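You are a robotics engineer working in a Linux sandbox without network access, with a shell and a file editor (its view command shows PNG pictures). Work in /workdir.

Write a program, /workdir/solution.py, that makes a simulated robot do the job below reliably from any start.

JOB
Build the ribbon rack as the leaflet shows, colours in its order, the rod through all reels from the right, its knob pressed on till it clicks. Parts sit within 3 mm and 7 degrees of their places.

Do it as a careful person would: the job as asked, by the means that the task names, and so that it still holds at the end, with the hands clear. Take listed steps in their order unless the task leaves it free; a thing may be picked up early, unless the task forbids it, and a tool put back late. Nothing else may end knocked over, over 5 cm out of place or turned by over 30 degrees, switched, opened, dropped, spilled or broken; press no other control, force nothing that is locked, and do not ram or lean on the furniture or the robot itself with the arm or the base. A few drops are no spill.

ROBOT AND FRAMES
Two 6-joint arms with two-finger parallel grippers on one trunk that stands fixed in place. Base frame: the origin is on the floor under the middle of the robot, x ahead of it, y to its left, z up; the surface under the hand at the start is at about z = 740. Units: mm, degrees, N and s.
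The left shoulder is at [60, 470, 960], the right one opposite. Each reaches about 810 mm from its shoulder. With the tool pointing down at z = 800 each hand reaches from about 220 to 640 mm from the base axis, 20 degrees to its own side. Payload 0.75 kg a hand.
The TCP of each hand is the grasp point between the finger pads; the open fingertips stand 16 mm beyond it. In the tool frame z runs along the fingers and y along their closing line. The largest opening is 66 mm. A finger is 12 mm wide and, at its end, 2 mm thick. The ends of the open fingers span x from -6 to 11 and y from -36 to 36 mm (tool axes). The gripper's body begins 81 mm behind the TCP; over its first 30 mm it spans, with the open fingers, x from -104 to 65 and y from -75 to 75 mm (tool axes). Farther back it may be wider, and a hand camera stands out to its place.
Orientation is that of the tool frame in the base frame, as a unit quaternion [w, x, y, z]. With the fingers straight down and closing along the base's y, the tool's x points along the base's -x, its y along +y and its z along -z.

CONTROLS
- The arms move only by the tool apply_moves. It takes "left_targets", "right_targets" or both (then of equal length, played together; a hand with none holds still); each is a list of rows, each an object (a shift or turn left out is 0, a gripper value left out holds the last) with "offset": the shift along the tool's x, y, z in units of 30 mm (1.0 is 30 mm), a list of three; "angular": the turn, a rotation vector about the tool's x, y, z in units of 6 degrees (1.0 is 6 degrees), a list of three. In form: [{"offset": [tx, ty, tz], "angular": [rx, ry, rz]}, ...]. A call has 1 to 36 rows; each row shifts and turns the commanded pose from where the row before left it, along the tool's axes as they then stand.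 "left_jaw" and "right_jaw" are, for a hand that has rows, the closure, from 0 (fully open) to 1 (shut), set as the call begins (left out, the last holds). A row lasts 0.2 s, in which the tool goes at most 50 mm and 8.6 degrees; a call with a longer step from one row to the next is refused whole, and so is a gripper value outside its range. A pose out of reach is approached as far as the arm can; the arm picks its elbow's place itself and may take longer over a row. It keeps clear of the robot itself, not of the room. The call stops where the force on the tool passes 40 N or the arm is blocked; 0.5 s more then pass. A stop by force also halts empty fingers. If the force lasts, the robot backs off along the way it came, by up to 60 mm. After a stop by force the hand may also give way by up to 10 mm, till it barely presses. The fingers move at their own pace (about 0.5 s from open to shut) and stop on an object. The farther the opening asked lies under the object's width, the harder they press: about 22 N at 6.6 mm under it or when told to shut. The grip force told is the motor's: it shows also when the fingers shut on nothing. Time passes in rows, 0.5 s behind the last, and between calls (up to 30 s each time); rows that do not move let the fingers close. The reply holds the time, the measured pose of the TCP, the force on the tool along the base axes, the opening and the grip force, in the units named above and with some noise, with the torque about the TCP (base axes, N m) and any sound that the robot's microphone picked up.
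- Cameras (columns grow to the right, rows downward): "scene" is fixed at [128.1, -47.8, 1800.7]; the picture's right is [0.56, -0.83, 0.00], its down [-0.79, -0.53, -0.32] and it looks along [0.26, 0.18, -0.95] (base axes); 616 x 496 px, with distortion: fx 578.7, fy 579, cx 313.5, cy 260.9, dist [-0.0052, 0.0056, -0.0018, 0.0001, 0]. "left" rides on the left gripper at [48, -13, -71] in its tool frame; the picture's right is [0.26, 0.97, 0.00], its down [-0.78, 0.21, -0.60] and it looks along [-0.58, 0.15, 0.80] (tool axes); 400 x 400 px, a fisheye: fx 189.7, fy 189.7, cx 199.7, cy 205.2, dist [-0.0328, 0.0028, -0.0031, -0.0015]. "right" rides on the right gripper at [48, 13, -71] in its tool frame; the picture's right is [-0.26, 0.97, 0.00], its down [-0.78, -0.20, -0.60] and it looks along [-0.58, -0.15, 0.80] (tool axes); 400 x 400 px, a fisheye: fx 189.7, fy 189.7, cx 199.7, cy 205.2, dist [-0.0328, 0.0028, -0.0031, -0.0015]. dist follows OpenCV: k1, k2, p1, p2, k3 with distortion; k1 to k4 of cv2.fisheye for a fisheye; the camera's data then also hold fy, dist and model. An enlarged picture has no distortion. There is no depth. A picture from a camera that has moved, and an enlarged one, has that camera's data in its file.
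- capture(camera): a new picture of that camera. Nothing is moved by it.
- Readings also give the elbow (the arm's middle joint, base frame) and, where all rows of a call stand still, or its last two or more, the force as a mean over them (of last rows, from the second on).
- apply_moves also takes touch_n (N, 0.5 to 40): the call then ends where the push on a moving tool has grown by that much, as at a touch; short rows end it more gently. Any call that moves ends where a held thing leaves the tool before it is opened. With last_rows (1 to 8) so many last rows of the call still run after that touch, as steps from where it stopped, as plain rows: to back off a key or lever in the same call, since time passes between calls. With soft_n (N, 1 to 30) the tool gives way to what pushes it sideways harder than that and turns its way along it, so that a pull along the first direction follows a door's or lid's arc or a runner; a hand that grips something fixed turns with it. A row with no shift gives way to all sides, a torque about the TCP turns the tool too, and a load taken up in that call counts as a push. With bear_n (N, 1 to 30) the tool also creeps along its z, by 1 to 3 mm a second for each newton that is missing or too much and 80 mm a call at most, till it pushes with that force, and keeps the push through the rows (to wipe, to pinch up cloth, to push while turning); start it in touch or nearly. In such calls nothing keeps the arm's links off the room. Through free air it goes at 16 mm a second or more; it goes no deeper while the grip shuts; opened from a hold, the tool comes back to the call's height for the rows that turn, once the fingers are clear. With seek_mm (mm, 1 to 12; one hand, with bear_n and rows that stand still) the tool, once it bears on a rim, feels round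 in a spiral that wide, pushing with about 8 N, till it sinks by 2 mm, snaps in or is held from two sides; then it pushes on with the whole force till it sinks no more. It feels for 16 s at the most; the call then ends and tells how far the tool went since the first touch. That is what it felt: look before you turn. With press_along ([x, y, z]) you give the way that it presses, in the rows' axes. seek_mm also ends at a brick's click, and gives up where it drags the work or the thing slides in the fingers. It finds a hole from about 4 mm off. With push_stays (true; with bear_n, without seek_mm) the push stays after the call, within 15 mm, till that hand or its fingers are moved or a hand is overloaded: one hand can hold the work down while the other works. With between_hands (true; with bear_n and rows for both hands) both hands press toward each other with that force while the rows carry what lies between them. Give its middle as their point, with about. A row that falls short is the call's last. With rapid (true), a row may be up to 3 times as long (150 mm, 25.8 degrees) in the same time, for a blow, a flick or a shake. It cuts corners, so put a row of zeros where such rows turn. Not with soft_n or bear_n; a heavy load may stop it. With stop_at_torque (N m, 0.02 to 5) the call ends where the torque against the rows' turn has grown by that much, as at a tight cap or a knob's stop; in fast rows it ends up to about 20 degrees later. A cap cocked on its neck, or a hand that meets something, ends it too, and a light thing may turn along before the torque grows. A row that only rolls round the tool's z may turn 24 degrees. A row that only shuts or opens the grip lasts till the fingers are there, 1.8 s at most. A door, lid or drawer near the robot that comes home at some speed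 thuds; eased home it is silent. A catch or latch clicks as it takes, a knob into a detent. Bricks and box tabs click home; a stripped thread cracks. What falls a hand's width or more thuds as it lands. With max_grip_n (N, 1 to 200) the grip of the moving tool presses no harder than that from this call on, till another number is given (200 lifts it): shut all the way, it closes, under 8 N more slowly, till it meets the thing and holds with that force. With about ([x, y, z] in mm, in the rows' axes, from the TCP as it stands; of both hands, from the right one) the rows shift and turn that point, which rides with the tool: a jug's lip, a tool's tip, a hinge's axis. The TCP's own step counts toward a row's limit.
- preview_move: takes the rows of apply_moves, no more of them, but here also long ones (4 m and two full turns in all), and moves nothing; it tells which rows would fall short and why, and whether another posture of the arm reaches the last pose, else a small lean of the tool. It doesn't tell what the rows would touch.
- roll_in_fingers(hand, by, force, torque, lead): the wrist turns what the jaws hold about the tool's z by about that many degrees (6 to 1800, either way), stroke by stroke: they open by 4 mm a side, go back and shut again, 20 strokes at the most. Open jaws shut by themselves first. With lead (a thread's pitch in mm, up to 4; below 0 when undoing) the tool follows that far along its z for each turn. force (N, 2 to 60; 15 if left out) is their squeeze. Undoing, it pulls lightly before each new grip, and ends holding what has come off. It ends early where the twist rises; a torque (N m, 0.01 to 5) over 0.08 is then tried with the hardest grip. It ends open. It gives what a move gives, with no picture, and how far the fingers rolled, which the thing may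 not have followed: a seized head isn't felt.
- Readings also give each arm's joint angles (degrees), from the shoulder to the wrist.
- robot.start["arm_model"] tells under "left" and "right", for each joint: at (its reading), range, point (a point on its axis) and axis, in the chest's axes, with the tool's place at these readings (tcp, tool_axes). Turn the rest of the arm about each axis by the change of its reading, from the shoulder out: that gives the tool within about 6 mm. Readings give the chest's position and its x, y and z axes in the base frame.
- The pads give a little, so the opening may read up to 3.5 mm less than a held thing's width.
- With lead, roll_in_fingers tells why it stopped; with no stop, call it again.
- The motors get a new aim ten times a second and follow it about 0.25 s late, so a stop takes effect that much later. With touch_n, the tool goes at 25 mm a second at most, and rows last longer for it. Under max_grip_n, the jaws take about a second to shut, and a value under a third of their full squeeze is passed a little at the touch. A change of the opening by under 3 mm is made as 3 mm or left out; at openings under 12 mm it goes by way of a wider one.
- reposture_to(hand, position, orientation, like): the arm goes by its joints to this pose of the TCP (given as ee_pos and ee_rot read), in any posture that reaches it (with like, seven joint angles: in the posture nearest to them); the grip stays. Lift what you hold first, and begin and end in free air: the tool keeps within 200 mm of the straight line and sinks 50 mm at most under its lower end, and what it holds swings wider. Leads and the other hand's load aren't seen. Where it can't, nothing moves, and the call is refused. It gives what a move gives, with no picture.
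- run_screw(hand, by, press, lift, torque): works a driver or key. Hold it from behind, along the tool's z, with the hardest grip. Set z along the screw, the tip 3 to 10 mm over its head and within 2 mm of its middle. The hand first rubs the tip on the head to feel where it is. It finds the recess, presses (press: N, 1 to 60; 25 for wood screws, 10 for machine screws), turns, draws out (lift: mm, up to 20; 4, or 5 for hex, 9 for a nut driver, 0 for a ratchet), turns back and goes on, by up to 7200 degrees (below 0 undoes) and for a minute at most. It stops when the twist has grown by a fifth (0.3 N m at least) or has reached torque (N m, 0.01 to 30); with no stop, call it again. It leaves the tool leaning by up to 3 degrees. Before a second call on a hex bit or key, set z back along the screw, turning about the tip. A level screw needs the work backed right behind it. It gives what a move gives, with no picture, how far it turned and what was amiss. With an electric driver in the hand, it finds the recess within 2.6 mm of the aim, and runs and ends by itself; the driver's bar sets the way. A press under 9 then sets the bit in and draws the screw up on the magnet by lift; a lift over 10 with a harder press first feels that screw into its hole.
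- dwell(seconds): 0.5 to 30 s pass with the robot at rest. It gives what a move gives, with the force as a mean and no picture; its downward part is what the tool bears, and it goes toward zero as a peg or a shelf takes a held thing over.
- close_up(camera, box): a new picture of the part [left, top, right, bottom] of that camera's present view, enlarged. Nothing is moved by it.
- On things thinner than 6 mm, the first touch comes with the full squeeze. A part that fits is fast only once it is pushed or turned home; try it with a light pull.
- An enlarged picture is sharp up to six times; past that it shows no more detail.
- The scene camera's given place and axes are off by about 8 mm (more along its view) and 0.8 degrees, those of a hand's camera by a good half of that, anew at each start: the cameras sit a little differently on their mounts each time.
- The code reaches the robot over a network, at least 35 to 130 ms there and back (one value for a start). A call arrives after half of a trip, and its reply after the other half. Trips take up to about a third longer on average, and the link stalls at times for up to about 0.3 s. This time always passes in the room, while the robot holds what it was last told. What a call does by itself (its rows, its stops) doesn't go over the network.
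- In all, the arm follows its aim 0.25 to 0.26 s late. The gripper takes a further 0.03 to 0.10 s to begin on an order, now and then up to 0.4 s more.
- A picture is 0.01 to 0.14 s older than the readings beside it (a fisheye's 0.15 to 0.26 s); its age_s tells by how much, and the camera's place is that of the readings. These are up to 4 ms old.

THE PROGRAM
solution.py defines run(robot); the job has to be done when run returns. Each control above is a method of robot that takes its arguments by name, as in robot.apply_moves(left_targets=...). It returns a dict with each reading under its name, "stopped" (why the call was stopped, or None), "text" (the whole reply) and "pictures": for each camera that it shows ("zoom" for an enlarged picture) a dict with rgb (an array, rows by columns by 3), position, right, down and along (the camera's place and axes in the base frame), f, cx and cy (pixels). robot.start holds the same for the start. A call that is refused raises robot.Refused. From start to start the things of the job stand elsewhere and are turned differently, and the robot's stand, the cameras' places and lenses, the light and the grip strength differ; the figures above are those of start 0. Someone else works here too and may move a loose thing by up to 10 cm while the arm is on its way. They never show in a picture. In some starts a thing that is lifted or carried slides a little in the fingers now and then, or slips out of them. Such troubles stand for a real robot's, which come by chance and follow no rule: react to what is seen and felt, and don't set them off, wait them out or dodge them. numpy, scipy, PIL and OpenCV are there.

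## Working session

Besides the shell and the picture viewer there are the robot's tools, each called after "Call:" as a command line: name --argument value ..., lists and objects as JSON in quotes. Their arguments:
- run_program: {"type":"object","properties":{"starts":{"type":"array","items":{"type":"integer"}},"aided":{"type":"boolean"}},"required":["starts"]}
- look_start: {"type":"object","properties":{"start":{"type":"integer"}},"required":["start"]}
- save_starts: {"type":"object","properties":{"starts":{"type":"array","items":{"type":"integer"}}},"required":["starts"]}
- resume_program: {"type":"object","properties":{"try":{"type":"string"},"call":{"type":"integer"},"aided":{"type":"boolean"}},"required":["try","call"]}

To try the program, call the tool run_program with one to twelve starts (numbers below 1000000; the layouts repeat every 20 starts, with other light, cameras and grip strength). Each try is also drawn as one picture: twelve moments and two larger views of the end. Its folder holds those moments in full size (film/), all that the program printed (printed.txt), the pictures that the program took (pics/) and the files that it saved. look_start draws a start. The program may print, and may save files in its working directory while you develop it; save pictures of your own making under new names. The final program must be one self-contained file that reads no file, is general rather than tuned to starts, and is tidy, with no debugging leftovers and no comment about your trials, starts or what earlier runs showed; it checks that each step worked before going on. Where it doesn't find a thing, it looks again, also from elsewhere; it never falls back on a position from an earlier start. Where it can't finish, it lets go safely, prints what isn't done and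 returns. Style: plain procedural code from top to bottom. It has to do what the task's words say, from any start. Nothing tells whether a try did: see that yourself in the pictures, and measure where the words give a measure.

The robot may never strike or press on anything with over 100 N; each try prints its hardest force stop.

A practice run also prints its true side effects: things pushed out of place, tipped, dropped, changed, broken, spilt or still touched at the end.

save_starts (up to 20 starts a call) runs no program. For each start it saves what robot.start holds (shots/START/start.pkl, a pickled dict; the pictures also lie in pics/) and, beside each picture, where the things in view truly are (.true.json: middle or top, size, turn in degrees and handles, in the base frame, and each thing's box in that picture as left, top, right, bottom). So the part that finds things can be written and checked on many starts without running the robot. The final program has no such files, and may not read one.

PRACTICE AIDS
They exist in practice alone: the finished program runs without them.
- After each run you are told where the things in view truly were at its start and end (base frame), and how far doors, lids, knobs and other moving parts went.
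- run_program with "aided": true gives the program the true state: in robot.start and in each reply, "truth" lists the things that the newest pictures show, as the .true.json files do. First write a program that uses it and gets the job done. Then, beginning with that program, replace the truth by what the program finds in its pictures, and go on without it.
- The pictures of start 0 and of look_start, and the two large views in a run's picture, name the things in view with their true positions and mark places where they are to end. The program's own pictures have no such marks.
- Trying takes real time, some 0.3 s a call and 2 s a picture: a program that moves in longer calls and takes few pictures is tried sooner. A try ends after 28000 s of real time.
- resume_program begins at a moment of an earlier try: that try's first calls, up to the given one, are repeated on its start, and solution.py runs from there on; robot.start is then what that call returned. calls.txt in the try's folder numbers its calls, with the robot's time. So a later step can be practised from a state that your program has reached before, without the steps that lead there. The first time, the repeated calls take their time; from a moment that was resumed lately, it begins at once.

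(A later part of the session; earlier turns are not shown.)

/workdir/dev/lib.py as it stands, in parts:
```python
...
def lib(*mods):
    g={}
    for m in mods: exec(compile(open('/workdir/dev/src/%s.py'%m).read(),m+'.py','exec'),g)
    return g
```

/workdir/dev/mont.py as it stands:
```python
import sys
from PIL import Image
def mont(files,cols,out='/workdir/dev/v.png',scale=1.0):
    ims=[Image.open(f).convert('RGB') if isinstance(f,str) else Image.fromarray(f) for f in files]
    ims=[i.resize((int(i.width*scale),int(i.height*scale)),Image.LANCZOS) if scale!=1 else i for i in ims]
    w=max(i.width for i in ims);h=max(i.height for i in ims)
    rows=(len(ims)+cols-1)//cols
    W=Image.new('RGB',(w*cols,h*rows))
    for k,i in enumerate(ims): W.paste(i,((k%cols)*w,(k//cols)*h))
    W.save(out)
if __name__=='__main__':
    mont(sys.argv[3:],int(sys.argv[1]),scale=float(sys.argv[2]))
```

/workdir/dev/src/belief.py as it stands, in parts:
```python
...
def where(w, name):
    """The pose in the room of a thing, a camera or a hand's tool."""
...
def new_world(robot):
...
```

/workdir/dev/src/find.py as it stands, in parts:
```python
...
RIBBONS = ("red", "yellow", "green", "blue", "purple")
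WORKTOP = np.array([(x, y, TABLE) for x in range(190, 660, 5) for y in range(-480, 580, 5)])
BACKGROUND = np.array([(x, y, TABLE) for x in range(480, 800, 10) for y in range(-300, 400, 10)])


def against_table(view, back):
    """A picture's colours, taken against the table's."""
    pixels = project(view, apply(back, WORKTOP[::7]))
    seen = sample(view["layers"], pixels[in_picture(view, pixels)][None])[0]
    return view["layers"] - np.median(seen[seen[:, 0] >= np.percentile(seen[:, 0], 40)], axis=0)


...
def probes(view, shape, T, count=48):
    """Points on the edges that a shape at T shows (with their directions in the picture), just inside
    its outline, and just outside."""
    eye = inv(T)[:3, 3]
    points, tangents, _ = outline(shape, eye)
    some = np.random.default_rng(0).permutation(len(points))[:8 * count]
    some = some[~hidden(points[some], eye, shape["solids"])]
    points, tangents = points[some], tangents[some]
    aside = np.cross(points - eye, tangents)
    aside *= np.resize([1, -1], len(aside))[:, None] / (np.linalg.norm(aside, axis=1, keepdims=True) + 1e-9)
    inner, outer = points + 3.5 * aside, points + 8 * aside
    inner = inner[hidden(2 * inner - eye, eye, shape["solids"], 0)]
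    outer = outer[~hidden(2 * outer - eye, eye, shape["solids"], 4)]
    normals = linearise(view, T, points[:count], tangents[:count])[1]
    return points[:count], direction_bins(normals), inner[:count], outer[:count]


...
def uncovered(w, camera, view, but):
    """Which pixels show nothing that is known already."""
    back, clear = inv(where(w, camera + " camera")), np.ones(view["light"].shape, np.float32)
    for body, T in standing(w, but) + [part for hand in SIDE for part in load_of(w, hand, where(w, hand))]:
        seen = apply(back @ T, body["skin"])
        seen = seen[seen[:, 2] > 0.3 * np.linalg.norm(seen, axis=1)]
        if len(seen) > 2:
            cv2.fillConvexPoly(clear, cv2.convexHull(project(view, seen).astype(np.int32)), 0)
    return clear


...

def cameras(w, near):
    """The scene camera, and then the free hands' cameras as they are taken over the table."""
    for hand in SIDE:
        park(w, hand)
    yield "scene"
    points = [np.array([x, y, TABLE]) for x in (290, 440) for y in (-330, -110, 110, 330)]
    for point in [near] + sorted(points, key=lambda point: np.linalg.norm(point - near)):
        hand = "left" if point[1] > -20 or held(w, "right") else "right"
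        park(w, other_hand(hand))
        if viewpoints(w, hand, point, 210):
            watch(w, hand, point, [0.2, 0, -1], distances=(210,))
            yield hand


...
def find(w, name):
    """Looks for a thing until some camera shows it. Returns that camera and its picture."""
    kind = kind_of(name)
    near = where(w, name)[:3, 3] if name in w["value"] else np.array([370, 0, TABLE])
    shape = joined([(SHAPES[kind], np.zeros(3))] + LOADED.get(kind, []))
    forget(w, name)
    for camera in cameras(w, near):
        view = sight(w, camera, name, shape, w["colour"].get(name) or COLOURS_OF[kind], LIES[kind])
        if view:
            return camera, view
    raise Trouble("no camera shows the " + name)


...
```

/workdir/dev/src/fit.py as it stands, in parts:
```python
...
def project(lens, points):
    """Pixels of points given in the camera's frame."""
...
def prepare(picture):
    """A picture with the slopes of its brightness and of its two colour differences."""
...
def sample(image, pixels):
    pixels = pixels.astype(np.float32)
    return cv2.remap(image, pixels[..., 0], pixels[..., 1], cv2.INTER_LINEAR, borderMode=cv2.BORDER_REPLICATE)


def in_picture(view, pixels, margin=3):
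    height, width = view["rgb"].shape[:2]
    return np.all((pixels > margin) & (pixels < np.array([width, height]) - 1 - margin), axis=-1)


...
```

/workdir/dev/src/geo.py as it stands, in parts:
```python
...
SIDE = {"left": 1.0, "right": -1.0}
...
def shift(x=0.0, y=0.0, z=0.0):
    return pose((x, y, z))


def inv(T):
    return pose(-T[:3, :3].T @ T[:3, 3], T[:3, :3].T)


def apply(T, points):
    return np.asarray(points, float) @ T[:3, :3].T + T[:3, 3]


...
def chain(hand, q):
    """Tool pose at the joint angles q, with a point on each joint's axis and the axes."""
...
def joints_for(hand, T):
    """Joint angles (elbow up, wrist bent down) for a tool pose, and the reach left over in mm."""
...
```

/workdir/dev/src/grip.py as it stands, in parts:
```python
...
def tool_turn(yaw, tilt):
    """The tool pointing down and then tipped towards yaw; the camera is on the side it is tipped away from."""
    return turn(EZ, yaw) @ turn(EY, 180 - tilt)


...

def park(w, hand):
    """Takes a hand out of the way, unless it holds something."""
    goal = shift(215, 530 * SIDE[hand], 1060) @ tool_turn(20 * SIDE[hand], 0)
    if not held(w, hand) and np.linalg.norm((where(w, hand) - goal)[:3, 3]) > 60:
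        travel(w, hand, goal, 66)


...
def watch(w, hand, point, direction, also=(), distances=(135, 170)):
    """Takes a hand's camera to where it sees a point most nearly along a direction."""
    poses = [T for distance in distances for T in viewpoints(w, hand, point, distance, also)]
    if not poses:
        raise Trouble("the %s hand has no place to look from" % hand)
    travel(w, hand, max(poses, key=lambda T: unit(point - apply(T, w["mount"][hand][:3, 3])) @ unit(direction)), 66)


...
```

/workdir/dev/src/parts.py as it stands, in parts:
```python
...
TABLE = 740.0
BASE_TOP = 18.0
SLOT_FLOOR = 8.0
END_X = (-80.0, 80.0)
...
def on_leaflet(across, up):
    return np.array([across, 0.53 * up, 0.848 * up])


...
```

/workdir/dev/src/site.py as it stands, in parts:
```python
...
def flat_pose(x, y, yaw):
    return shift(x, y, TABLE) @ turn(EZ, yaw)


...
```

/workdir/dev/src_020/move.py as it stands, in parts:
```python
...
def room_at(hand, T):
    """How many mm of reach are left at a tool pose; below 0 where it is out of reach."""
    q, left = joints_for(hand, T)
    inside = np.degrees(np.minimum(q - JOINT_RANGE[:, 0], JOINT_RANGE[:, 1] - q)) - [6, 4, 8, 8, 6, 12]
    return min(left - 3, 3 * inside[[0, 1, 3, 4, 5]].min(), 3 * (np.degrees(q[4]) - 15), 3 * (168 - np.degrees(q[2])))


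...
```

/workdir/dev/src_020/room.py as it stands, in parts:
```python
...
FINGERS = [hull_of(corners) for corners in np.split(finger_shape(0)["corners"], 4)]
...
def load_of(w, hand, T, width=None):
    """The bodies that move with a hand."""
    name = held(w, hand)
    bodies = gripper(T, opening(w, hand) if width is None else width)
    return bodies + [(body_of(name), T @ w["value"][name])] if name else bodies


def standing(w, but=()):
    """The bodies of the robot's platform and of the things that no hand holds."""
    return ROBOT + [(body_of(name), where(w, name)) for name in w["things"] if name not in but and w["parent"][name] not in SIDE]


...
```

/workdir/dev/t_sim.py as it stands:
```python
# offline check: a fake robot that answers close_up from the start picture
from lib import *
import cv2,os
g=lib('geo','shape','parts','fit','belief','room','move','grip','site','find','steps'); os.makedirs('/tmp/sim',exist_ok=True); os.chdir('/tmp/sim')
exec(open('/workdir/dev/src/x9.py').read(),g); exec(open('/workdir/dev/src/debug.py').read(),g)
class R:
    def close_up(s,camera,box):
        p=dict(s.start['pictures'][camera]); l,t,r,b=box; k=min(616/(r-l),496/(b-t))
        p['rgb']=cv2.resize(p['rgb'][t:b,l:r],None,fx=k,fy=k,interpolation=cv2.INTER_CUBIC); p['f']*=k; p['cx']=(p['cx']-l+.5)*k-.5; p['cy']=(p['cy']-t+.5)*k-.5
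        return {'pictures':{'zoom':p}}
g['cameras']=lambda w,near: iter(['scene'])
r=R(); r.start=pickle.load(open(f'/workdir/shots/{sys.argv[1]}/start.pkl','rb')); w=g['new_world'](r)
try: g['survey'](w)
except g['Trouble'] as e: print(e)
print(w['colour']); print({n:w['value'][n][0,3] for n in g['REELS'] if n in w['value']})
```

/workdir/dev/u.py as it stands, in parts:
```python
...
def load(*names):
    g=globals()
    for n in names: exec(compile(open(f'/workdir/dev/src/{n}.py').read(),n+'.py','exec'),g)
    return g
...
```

View /workdir/dev/v.png

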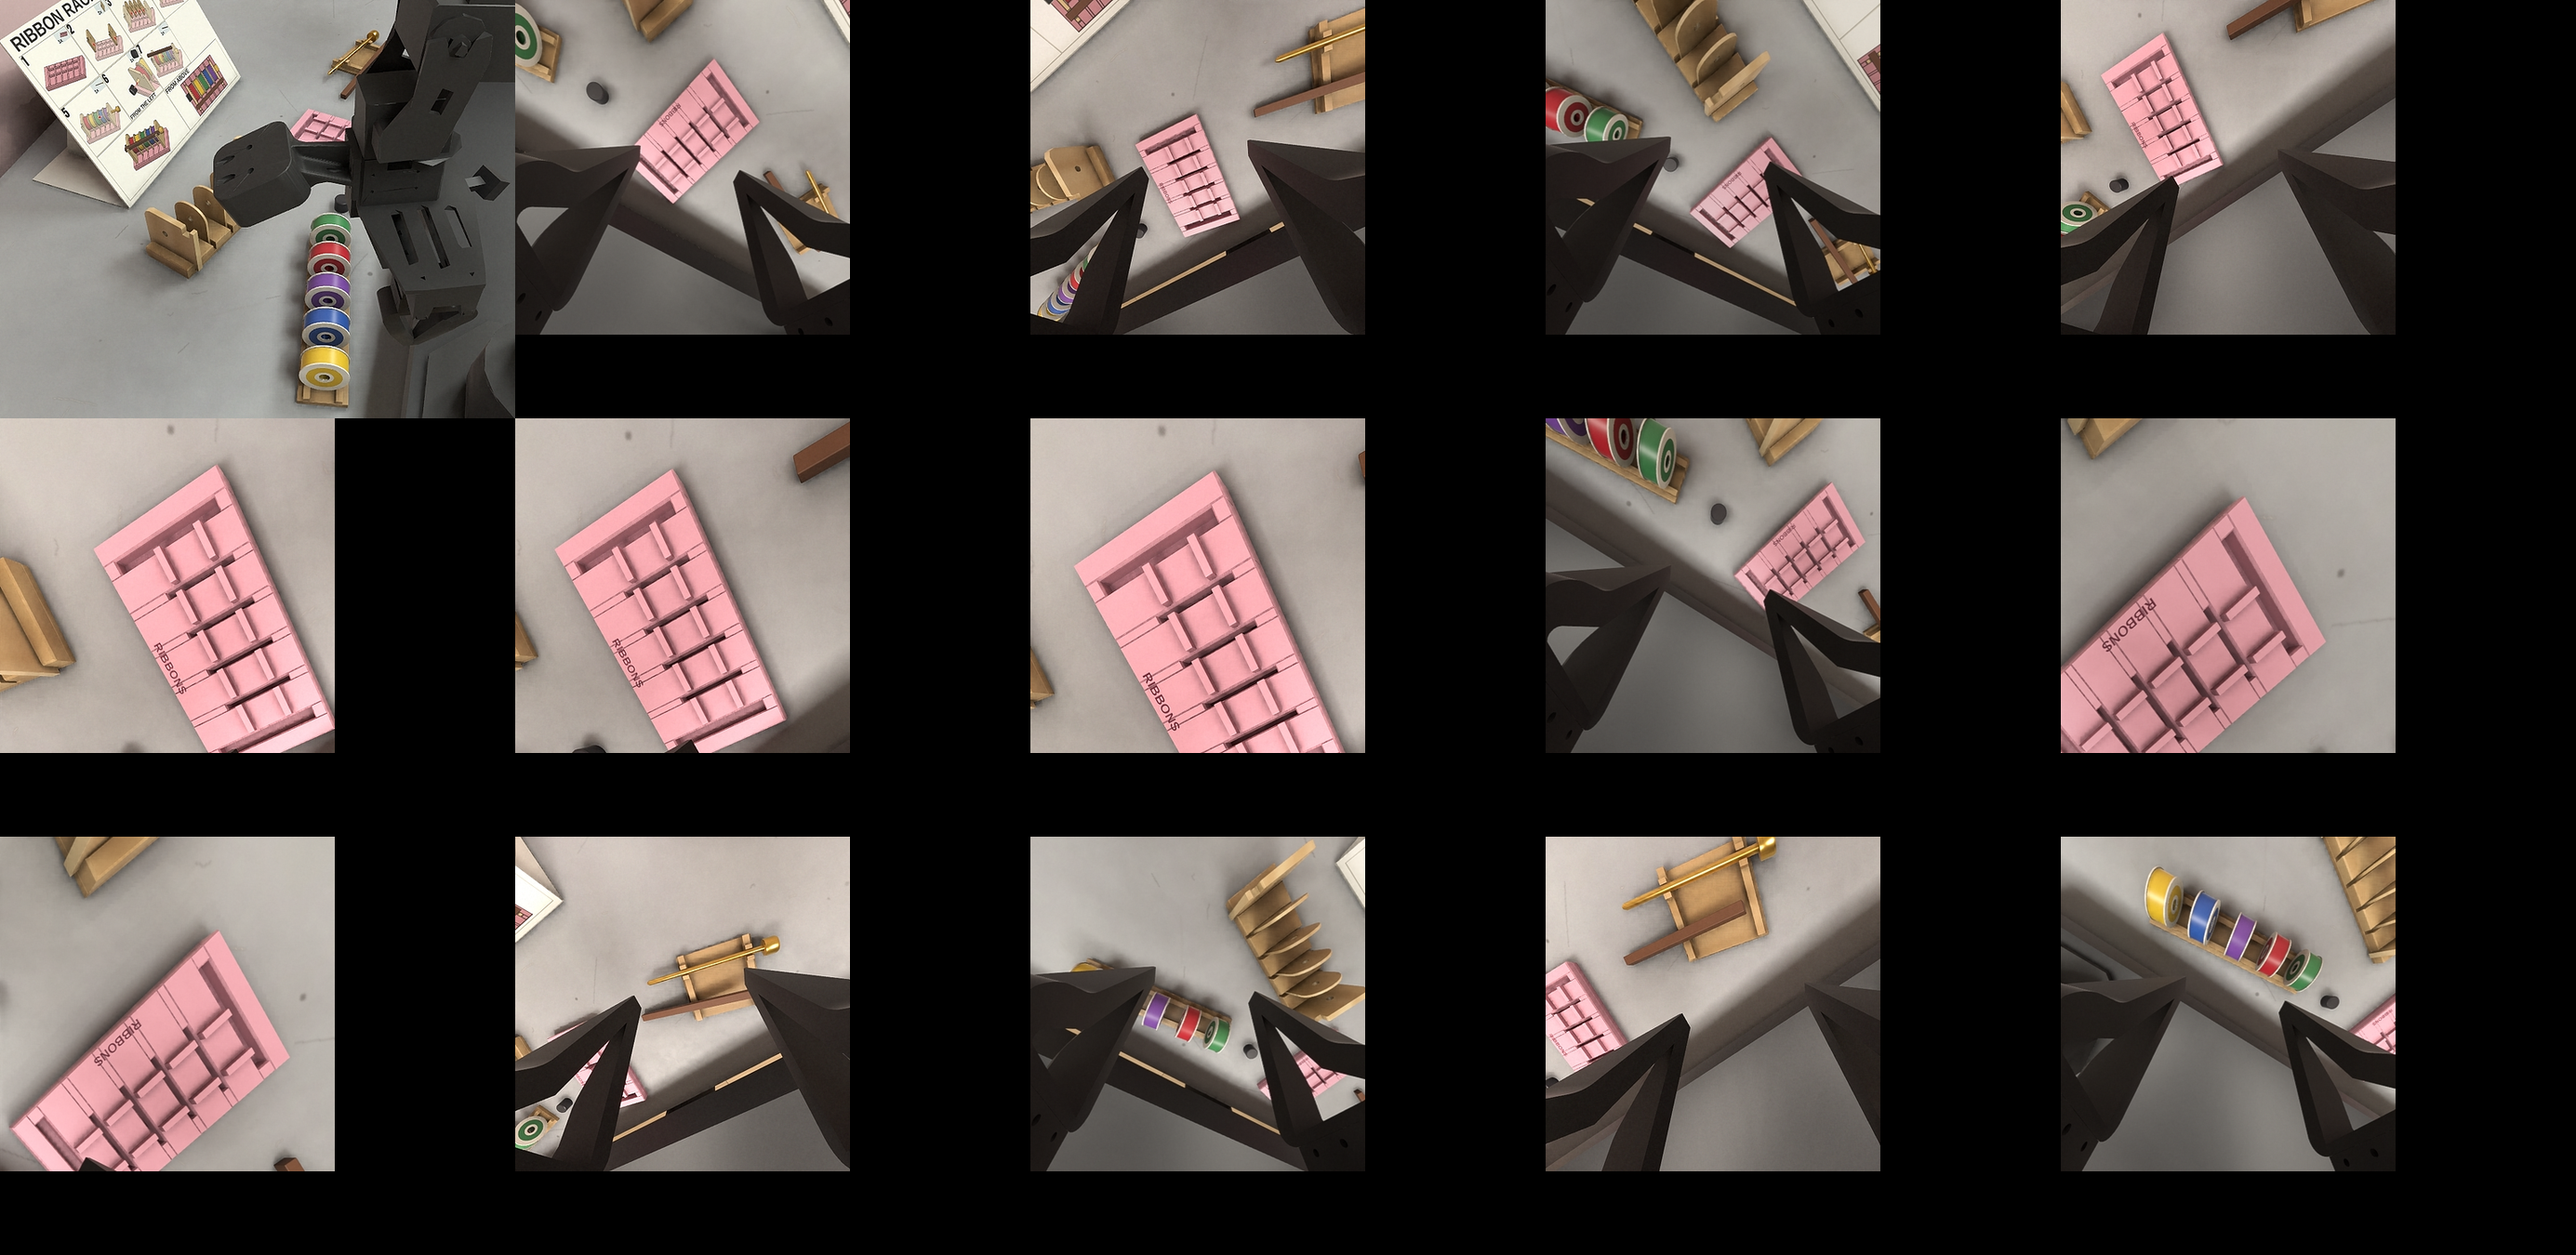

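```bash
cd /workdir/dev; cat > ed.py <<'E'
def sub(f,a,b,c=1):
    s=open('/workdir/dev/src/'+f).read(); assert s.count(a)>=1,(f,a); open('/workdir/dev/src/'+f,'w').write(s.replace(a,b) if c==0 else s.replace(a,b,c))
E
python3 - <<'E'
from ed import sub
sub('find.py','''    for body, T in standing(w, but) + [part for hand in SIDE for part in load_of(w, hand, where(w, hand))]:
''','''    hands = [load_of(w, hand, where(w, hand))[:len(FINGERS) if hand == camera else None] for hand in SIDE]
    for body, T in standing(w, but) + hands[0] + hands[1]:
''')
sub('find.py','''WORKTOP = np.array([(x, y, TABLE) for x in range(190, 660, 5) for y in range(-480, 580, 5)])
''','')
sub('parts.py','BASE_TOP = 18.0\n','WORKTOP = np.array([(x, y, TABLE) for x in range(190, 660, 5) for y in range(-480, 580, 5)])\nBASE_TOP = 18.0\n')
sub('find.py','''    aside *= np.resize([1, -1], len(aside))[:, None] / (np.linalg.norm(aside, axis=1, keepdims=True) + 1e-9)
    inner, outer = points + 3.5 * aside, points + 8 * aside
''','''    aside *= np.resize([1, -1, 1.7, -1.7, 2.6, -2.6], len(aside))[:, None] / (np.linalg.norm(aside, axis=1, keepdims=True) + 1e-9)
    inner, outer = points + 3.5 * aside, points + 5.5 * aside
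''')
sub('grip.py','''def park(w, hand):
    """Takes a hand out of the way, unless it holds something."""
    goal = shift(215, 530 * SIDE[hand], 1060) @ tool_turn(20 * SIDE[hand], 0)
''','''def blocking(w, hand, T):
    """The share of the table that an arm hides from the scene camera."""
    joints = np.vstack([chain(hand, joints_for(hand, T)[0])[1][1:4], T[:3, 3]])
    eye = where(w, "scene camera")[:3, 3]
    arm, rays = np.linspace(joints[:-1], joints[1:], 6).reshape(-1, 3) - eye, WORKTOP[::37] - eye
    return np.mean(np.linalg.norm(np.cross(rays[:, None], arm), axis=2).min(axis=1) < 75 * np.linalg.norm(rays, axis=1))


def park(w, hand):
    """Takes a hand out of the way, unless it holds something."""
    outer, inner = (shift(x, y * SIDE[hand], 1060) @ tool_turn(yaw * SIDE[hand], 0) for x, y, yaw in ((215, 530, 20), (110, 270, -70)))
    goal = inner if blocking(w, hand, inner) < blocking(w, hand, outer) - 0.12 else outer
''')
sub('find.py','def cameras(w, near):','def cameras(w, near, direction):')
sub('find.py','watch(w, hand, point, [0.2, 0, -1], distances','watch(w, hand, point, direction, distances')
sub('find.py','for camera in cameras(w, near):','for camera in cameras(w, near, [1 if name == "leaflet" else 0.2, 0, -1]):')
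E
sed -i 's/lambda w,near:/lambda *a:/' t_sim.py
cat > t_leaf3.py <<'E'
from lib import *
g=lib('geo','shape','parts','fit','belief','room','move','grip','site','find'); globals().update(g)
class R: pass
P={0:(610,20,-96),1:(600,-10,-98),2:(640,40,-84),3:(670,-40,-80),4:(700,30,-104),5:(760,50,-88),6:(640,-100,-84),7:(660,-80,-76),8:(650,20,-92),9:(590,-80,-100),12:(710,-20,-88),10:(650,160,-100),18:(710,-50,-88),13:(570,60,-80),14:(610,-160,-84),15:(620,40,-84),16:(640,-70,-84),17:(610,-90,-88),11:(630,-50,-96),19:(600,120,-96)}
for n,p in sorted(P.items()):
    r=R(); r.start=pickle.load(open(f'../shots/{n}/start.pkl','rb')); w=new_world(r)
    view=prepare(r.start['pictures']['scene']); back=inv(where(w,'scene camera')); L=against_table(view,back)
    px=project(view,apply(back@flat_pose(*p),[on_leaflet(u,v) for u in range(-190,191,20) for v in range(20,280,20)])); px=px[in_picture(view,px)]
    bl=[[round(blocking(w,h,shift(x,y*SIDE[h],1060)@tool_turn(a*SIDE[h],0)),2).item() for x,y,a in ((215,530,20),(110,270,-70))] for h in SIDE]
    print(n,np.median(sample(L,px[None])[0],0),where(w,'scene camera')[:3,3].round(),bl,np.round(r.start['left_ee_pos']),np.round(r.start['right_ee_pos']))
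print(room_at('left',shift(110,270,1060)@tool_turn(-70,0)))
E
python3 t_leaf3.py
```

```text
0 [0.26 0.01 0.04] [ 128.  -48. 1801.] [[0.0, 0.01], [0.0, 0.01]] [385. 329. 993.] [352. -16. 952.]
1 [0.16 0.01 0.03] [ 227.  793. 1386.] [[0.44, 0.0], [0.0, 0.0]] [377. 179. 983.] [ 336. -105. 1007.]
2 [0.17 0.02 0.04] [  18.  185. 1719.] [[0.0, 0.12], [0.0, 0.01]] [ 346.  233. 1060.] [ 285.  -45. 1076.]
3 [0.24 0.02 0.04] [ 129. -273. 2092.] [[0.0, 0.01], [0.0, 0.01]] [ 348.  232. 1065.] [ 341.  -90. 1005.]
4 [0.26 0.02 0.04] [  64.   49. 1770.] [[0.0, 0.06], [0.0, 0.02]] [481. 350. 979.] [ 285.  -45. 1080.]
5 [0.25 0.01 0.04] [ 135.  725. 1408.] [[0.82, 0.05], [0.0, 0.0]] [ 368.  197. 1040.] [ 270. -101. 1066.]
6 [0.21 0.02 0.04] [ -58.  284. 2055.] [[0.03, 0.11], [0.0, 0.02]] [ 266.  112. 1062.] [ 371. -190.  996.]
7 [0.25 0.01 0.04] [ 174. -311. 1725.] [[0.0, 0.0], [0.0, 0.0]] [337. 105. 978.] [ 383. -164.  979.]
8 [0.24 0.02 0.04] [-110. -178. 2097.] [[0.0, 0.07], [0.0, 0.09]] [ 326.  135. 1058.] [ 337. -101.  991.]
9 [-0.64  0.02  0.02] [-236. -453. 1466.] [[0.0, 0.0], [0.35, 0.43]] [ 362.  207. 1031.] [ 380. -172.  981.]
10 [0.24 0.02 0.04] [ 102.  -94. 1764.] [[0.0, 0.02], [0.0, 0.02]] [ 352.  226. 1066.] [ 277.  -77. 1043.]
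11 [0.19 0.02 0.04] [ 222.  104. 1769.] [[0.0, 0.0], [0.0, 0.0]] [351.   7. 952.] [ 410. -318. 1046.]
12 [0.25 0.01 0.03] [  94.  -50. 1751.] [[0.0, 0.03], [0.0, 0.02]] [440. 325. 981.] [ 345.  -72. 1012.]
13 [0.2  0.   0.02] [  77.  -75. 1779.] [[0.0, 0.03], [0.0, 0.03]] [ 340.  390. 1056.] [ 287.  -20. 1022.]
14 [0.33 0.01 0.04] [   7.  -33. 2129.] [[0.0, 0.05], [0.0, 0.04]] [328. 129. 982.] [ 323. -142. 1064.]
15 [0.19 0.02 0.04] [  93. -282. 2086.] [[0.0, 0.01], [0.0, 0.02]] [352. 290. 985.] [ 350.  -39. 1008.]
16 [0.27 0.01 0.04] [ 288. -700. 1551.] [[0.0, 0.0], [0.09, 0.0]] [ 312.  164. 1048.] [ 340.  -90. 1007.]
17 [0.29 0.02 0.04] [  87. -302. 2081.] [[0.0, 0.01], [0.0, 0.03]] [ 334.  251. 1008.] [ 277.  -80. 1070.]
18 [0.25 0.02 0.04] [ 291. -142. 1746.] [[0.0, 0.0], [0.0, 0.0]] [ 387.  280. 1068.] [ 332. -120.  995.]
19 [0.2  0.01 0.04] [  21. -391. 2052.] [[0.0, 0.02], [0.01, 0.06]] [ 321.  147. 1046.] [ 268. -108. 1076.]
85.10041446394419
```

```bash
cd /workdir/dev; python3 - <<'E'
import pickle,numpy as np
np.set_printoptions(precision=1,suppress=True,linewidth=200)
for r in ('020_start1','020_start3'):
    C=pickle.load(open(f'../runs/{r}/calls.pkl','rb'))['calls']
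    for n,k,rep in C[-5:]:
        if isinstance(rep,dict) and 'left_ee_pos' in rep:
            print(r,n,len(k.get('left_targets',[])),rep['time'],np.array(rep['left_ee_pos']),rep['left_grip_width'],rep['left_grip_force'],rep['stopped'])
            if rep['stopped']: print(np.array([t['offset']+t.get('angular',[0,0,0]) for t in k['left_targets']])[:8])
E
python3 mont.py 2 1 $(ls ../runs/020_start1/film/* | tail -2) $(ls ../runs/020_start3/film/* | tail -2); ls ../runs/020_start1/film/
```

```text
020_start1 apply_moves 4 247.6 [500.9 258.9 821.4] 2.7 33.1 None
020_start1 apply_moves 5 249.2 [500.9 258.5 850.1] 2.7 33.5 None
020_start1 apply_moves 21 251.4 [496.8 248.7 920.6] 0.0 25.4 stopped in row 5 (left hand): the held thing left the tool; the commanded pose is now the measured one
[[-0.3 -0.  -0.7  0.   0.   0. ]
 [-0.3 -0.  -0.7  0.  -0.   0. ]
 [-0.3 -0.  -0.7  0.  -0.   0. ]
 [ 0.   0.  -0.   0.   0.   0. ]
 [ 0.4 -0.9  0.  -0.   0.2  0. ]
 [ 0.2 -1.   0.1  0.   0.1  0. ]
 [ 0.2 -1.  -0.1  0.   0.   0. ]
 [ 0.2 -1.  -0.1 -0.   0.  -0. ]]
020_start1 reposture_to 0 252.2 [496.6 248.8 920.5] 0.0 26.5 None
020_start3 apply_moves 4 318.2 [316.4 410.2 790.4] 56.8 33.2 None
020_start3 apply_moves 5 319.8 [315.4 412.2 819.1] 56.8 32.9 None
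020_start3 apply_moves 20 321.6 [323.5 390.8 886.8] 0.0 26.2 stopped in row 5 (left hand): the held thing left the tool; the commanded pose is now the measured one
[[-0.  -0.  -0.7  0.   0.  -0. ]
 [-0.1 -0.  -0.8 -0.   0.   0. ]
 [-0.1 -0.  -0.8 -0.  -0.   0. ]
 [ 0.   0.   0.   0.   0.   0. ]
 [-0.9  0.3  0.3 -0.  -0.   0.2]
 [-0.9  0.3  0.1 -0.1 -0.   0.2]
 [-0.9  0.3  0.1 -0.1 -0.   0.2]
 [-0.9  0.3  0.1 -0.1 -0.   0.2]]
020_start3 reposture_to 0 322.3 [324.2 390.6 886.7] 0.0 26.1 None
00_0s.png
01_21s.png
02_37s.png
03_54s.png
04_77s.png
05_102s.png
06_115s.png
07_145s.png
08_170s.png
09_201s.png
10_227s.png
11_252s.png
```

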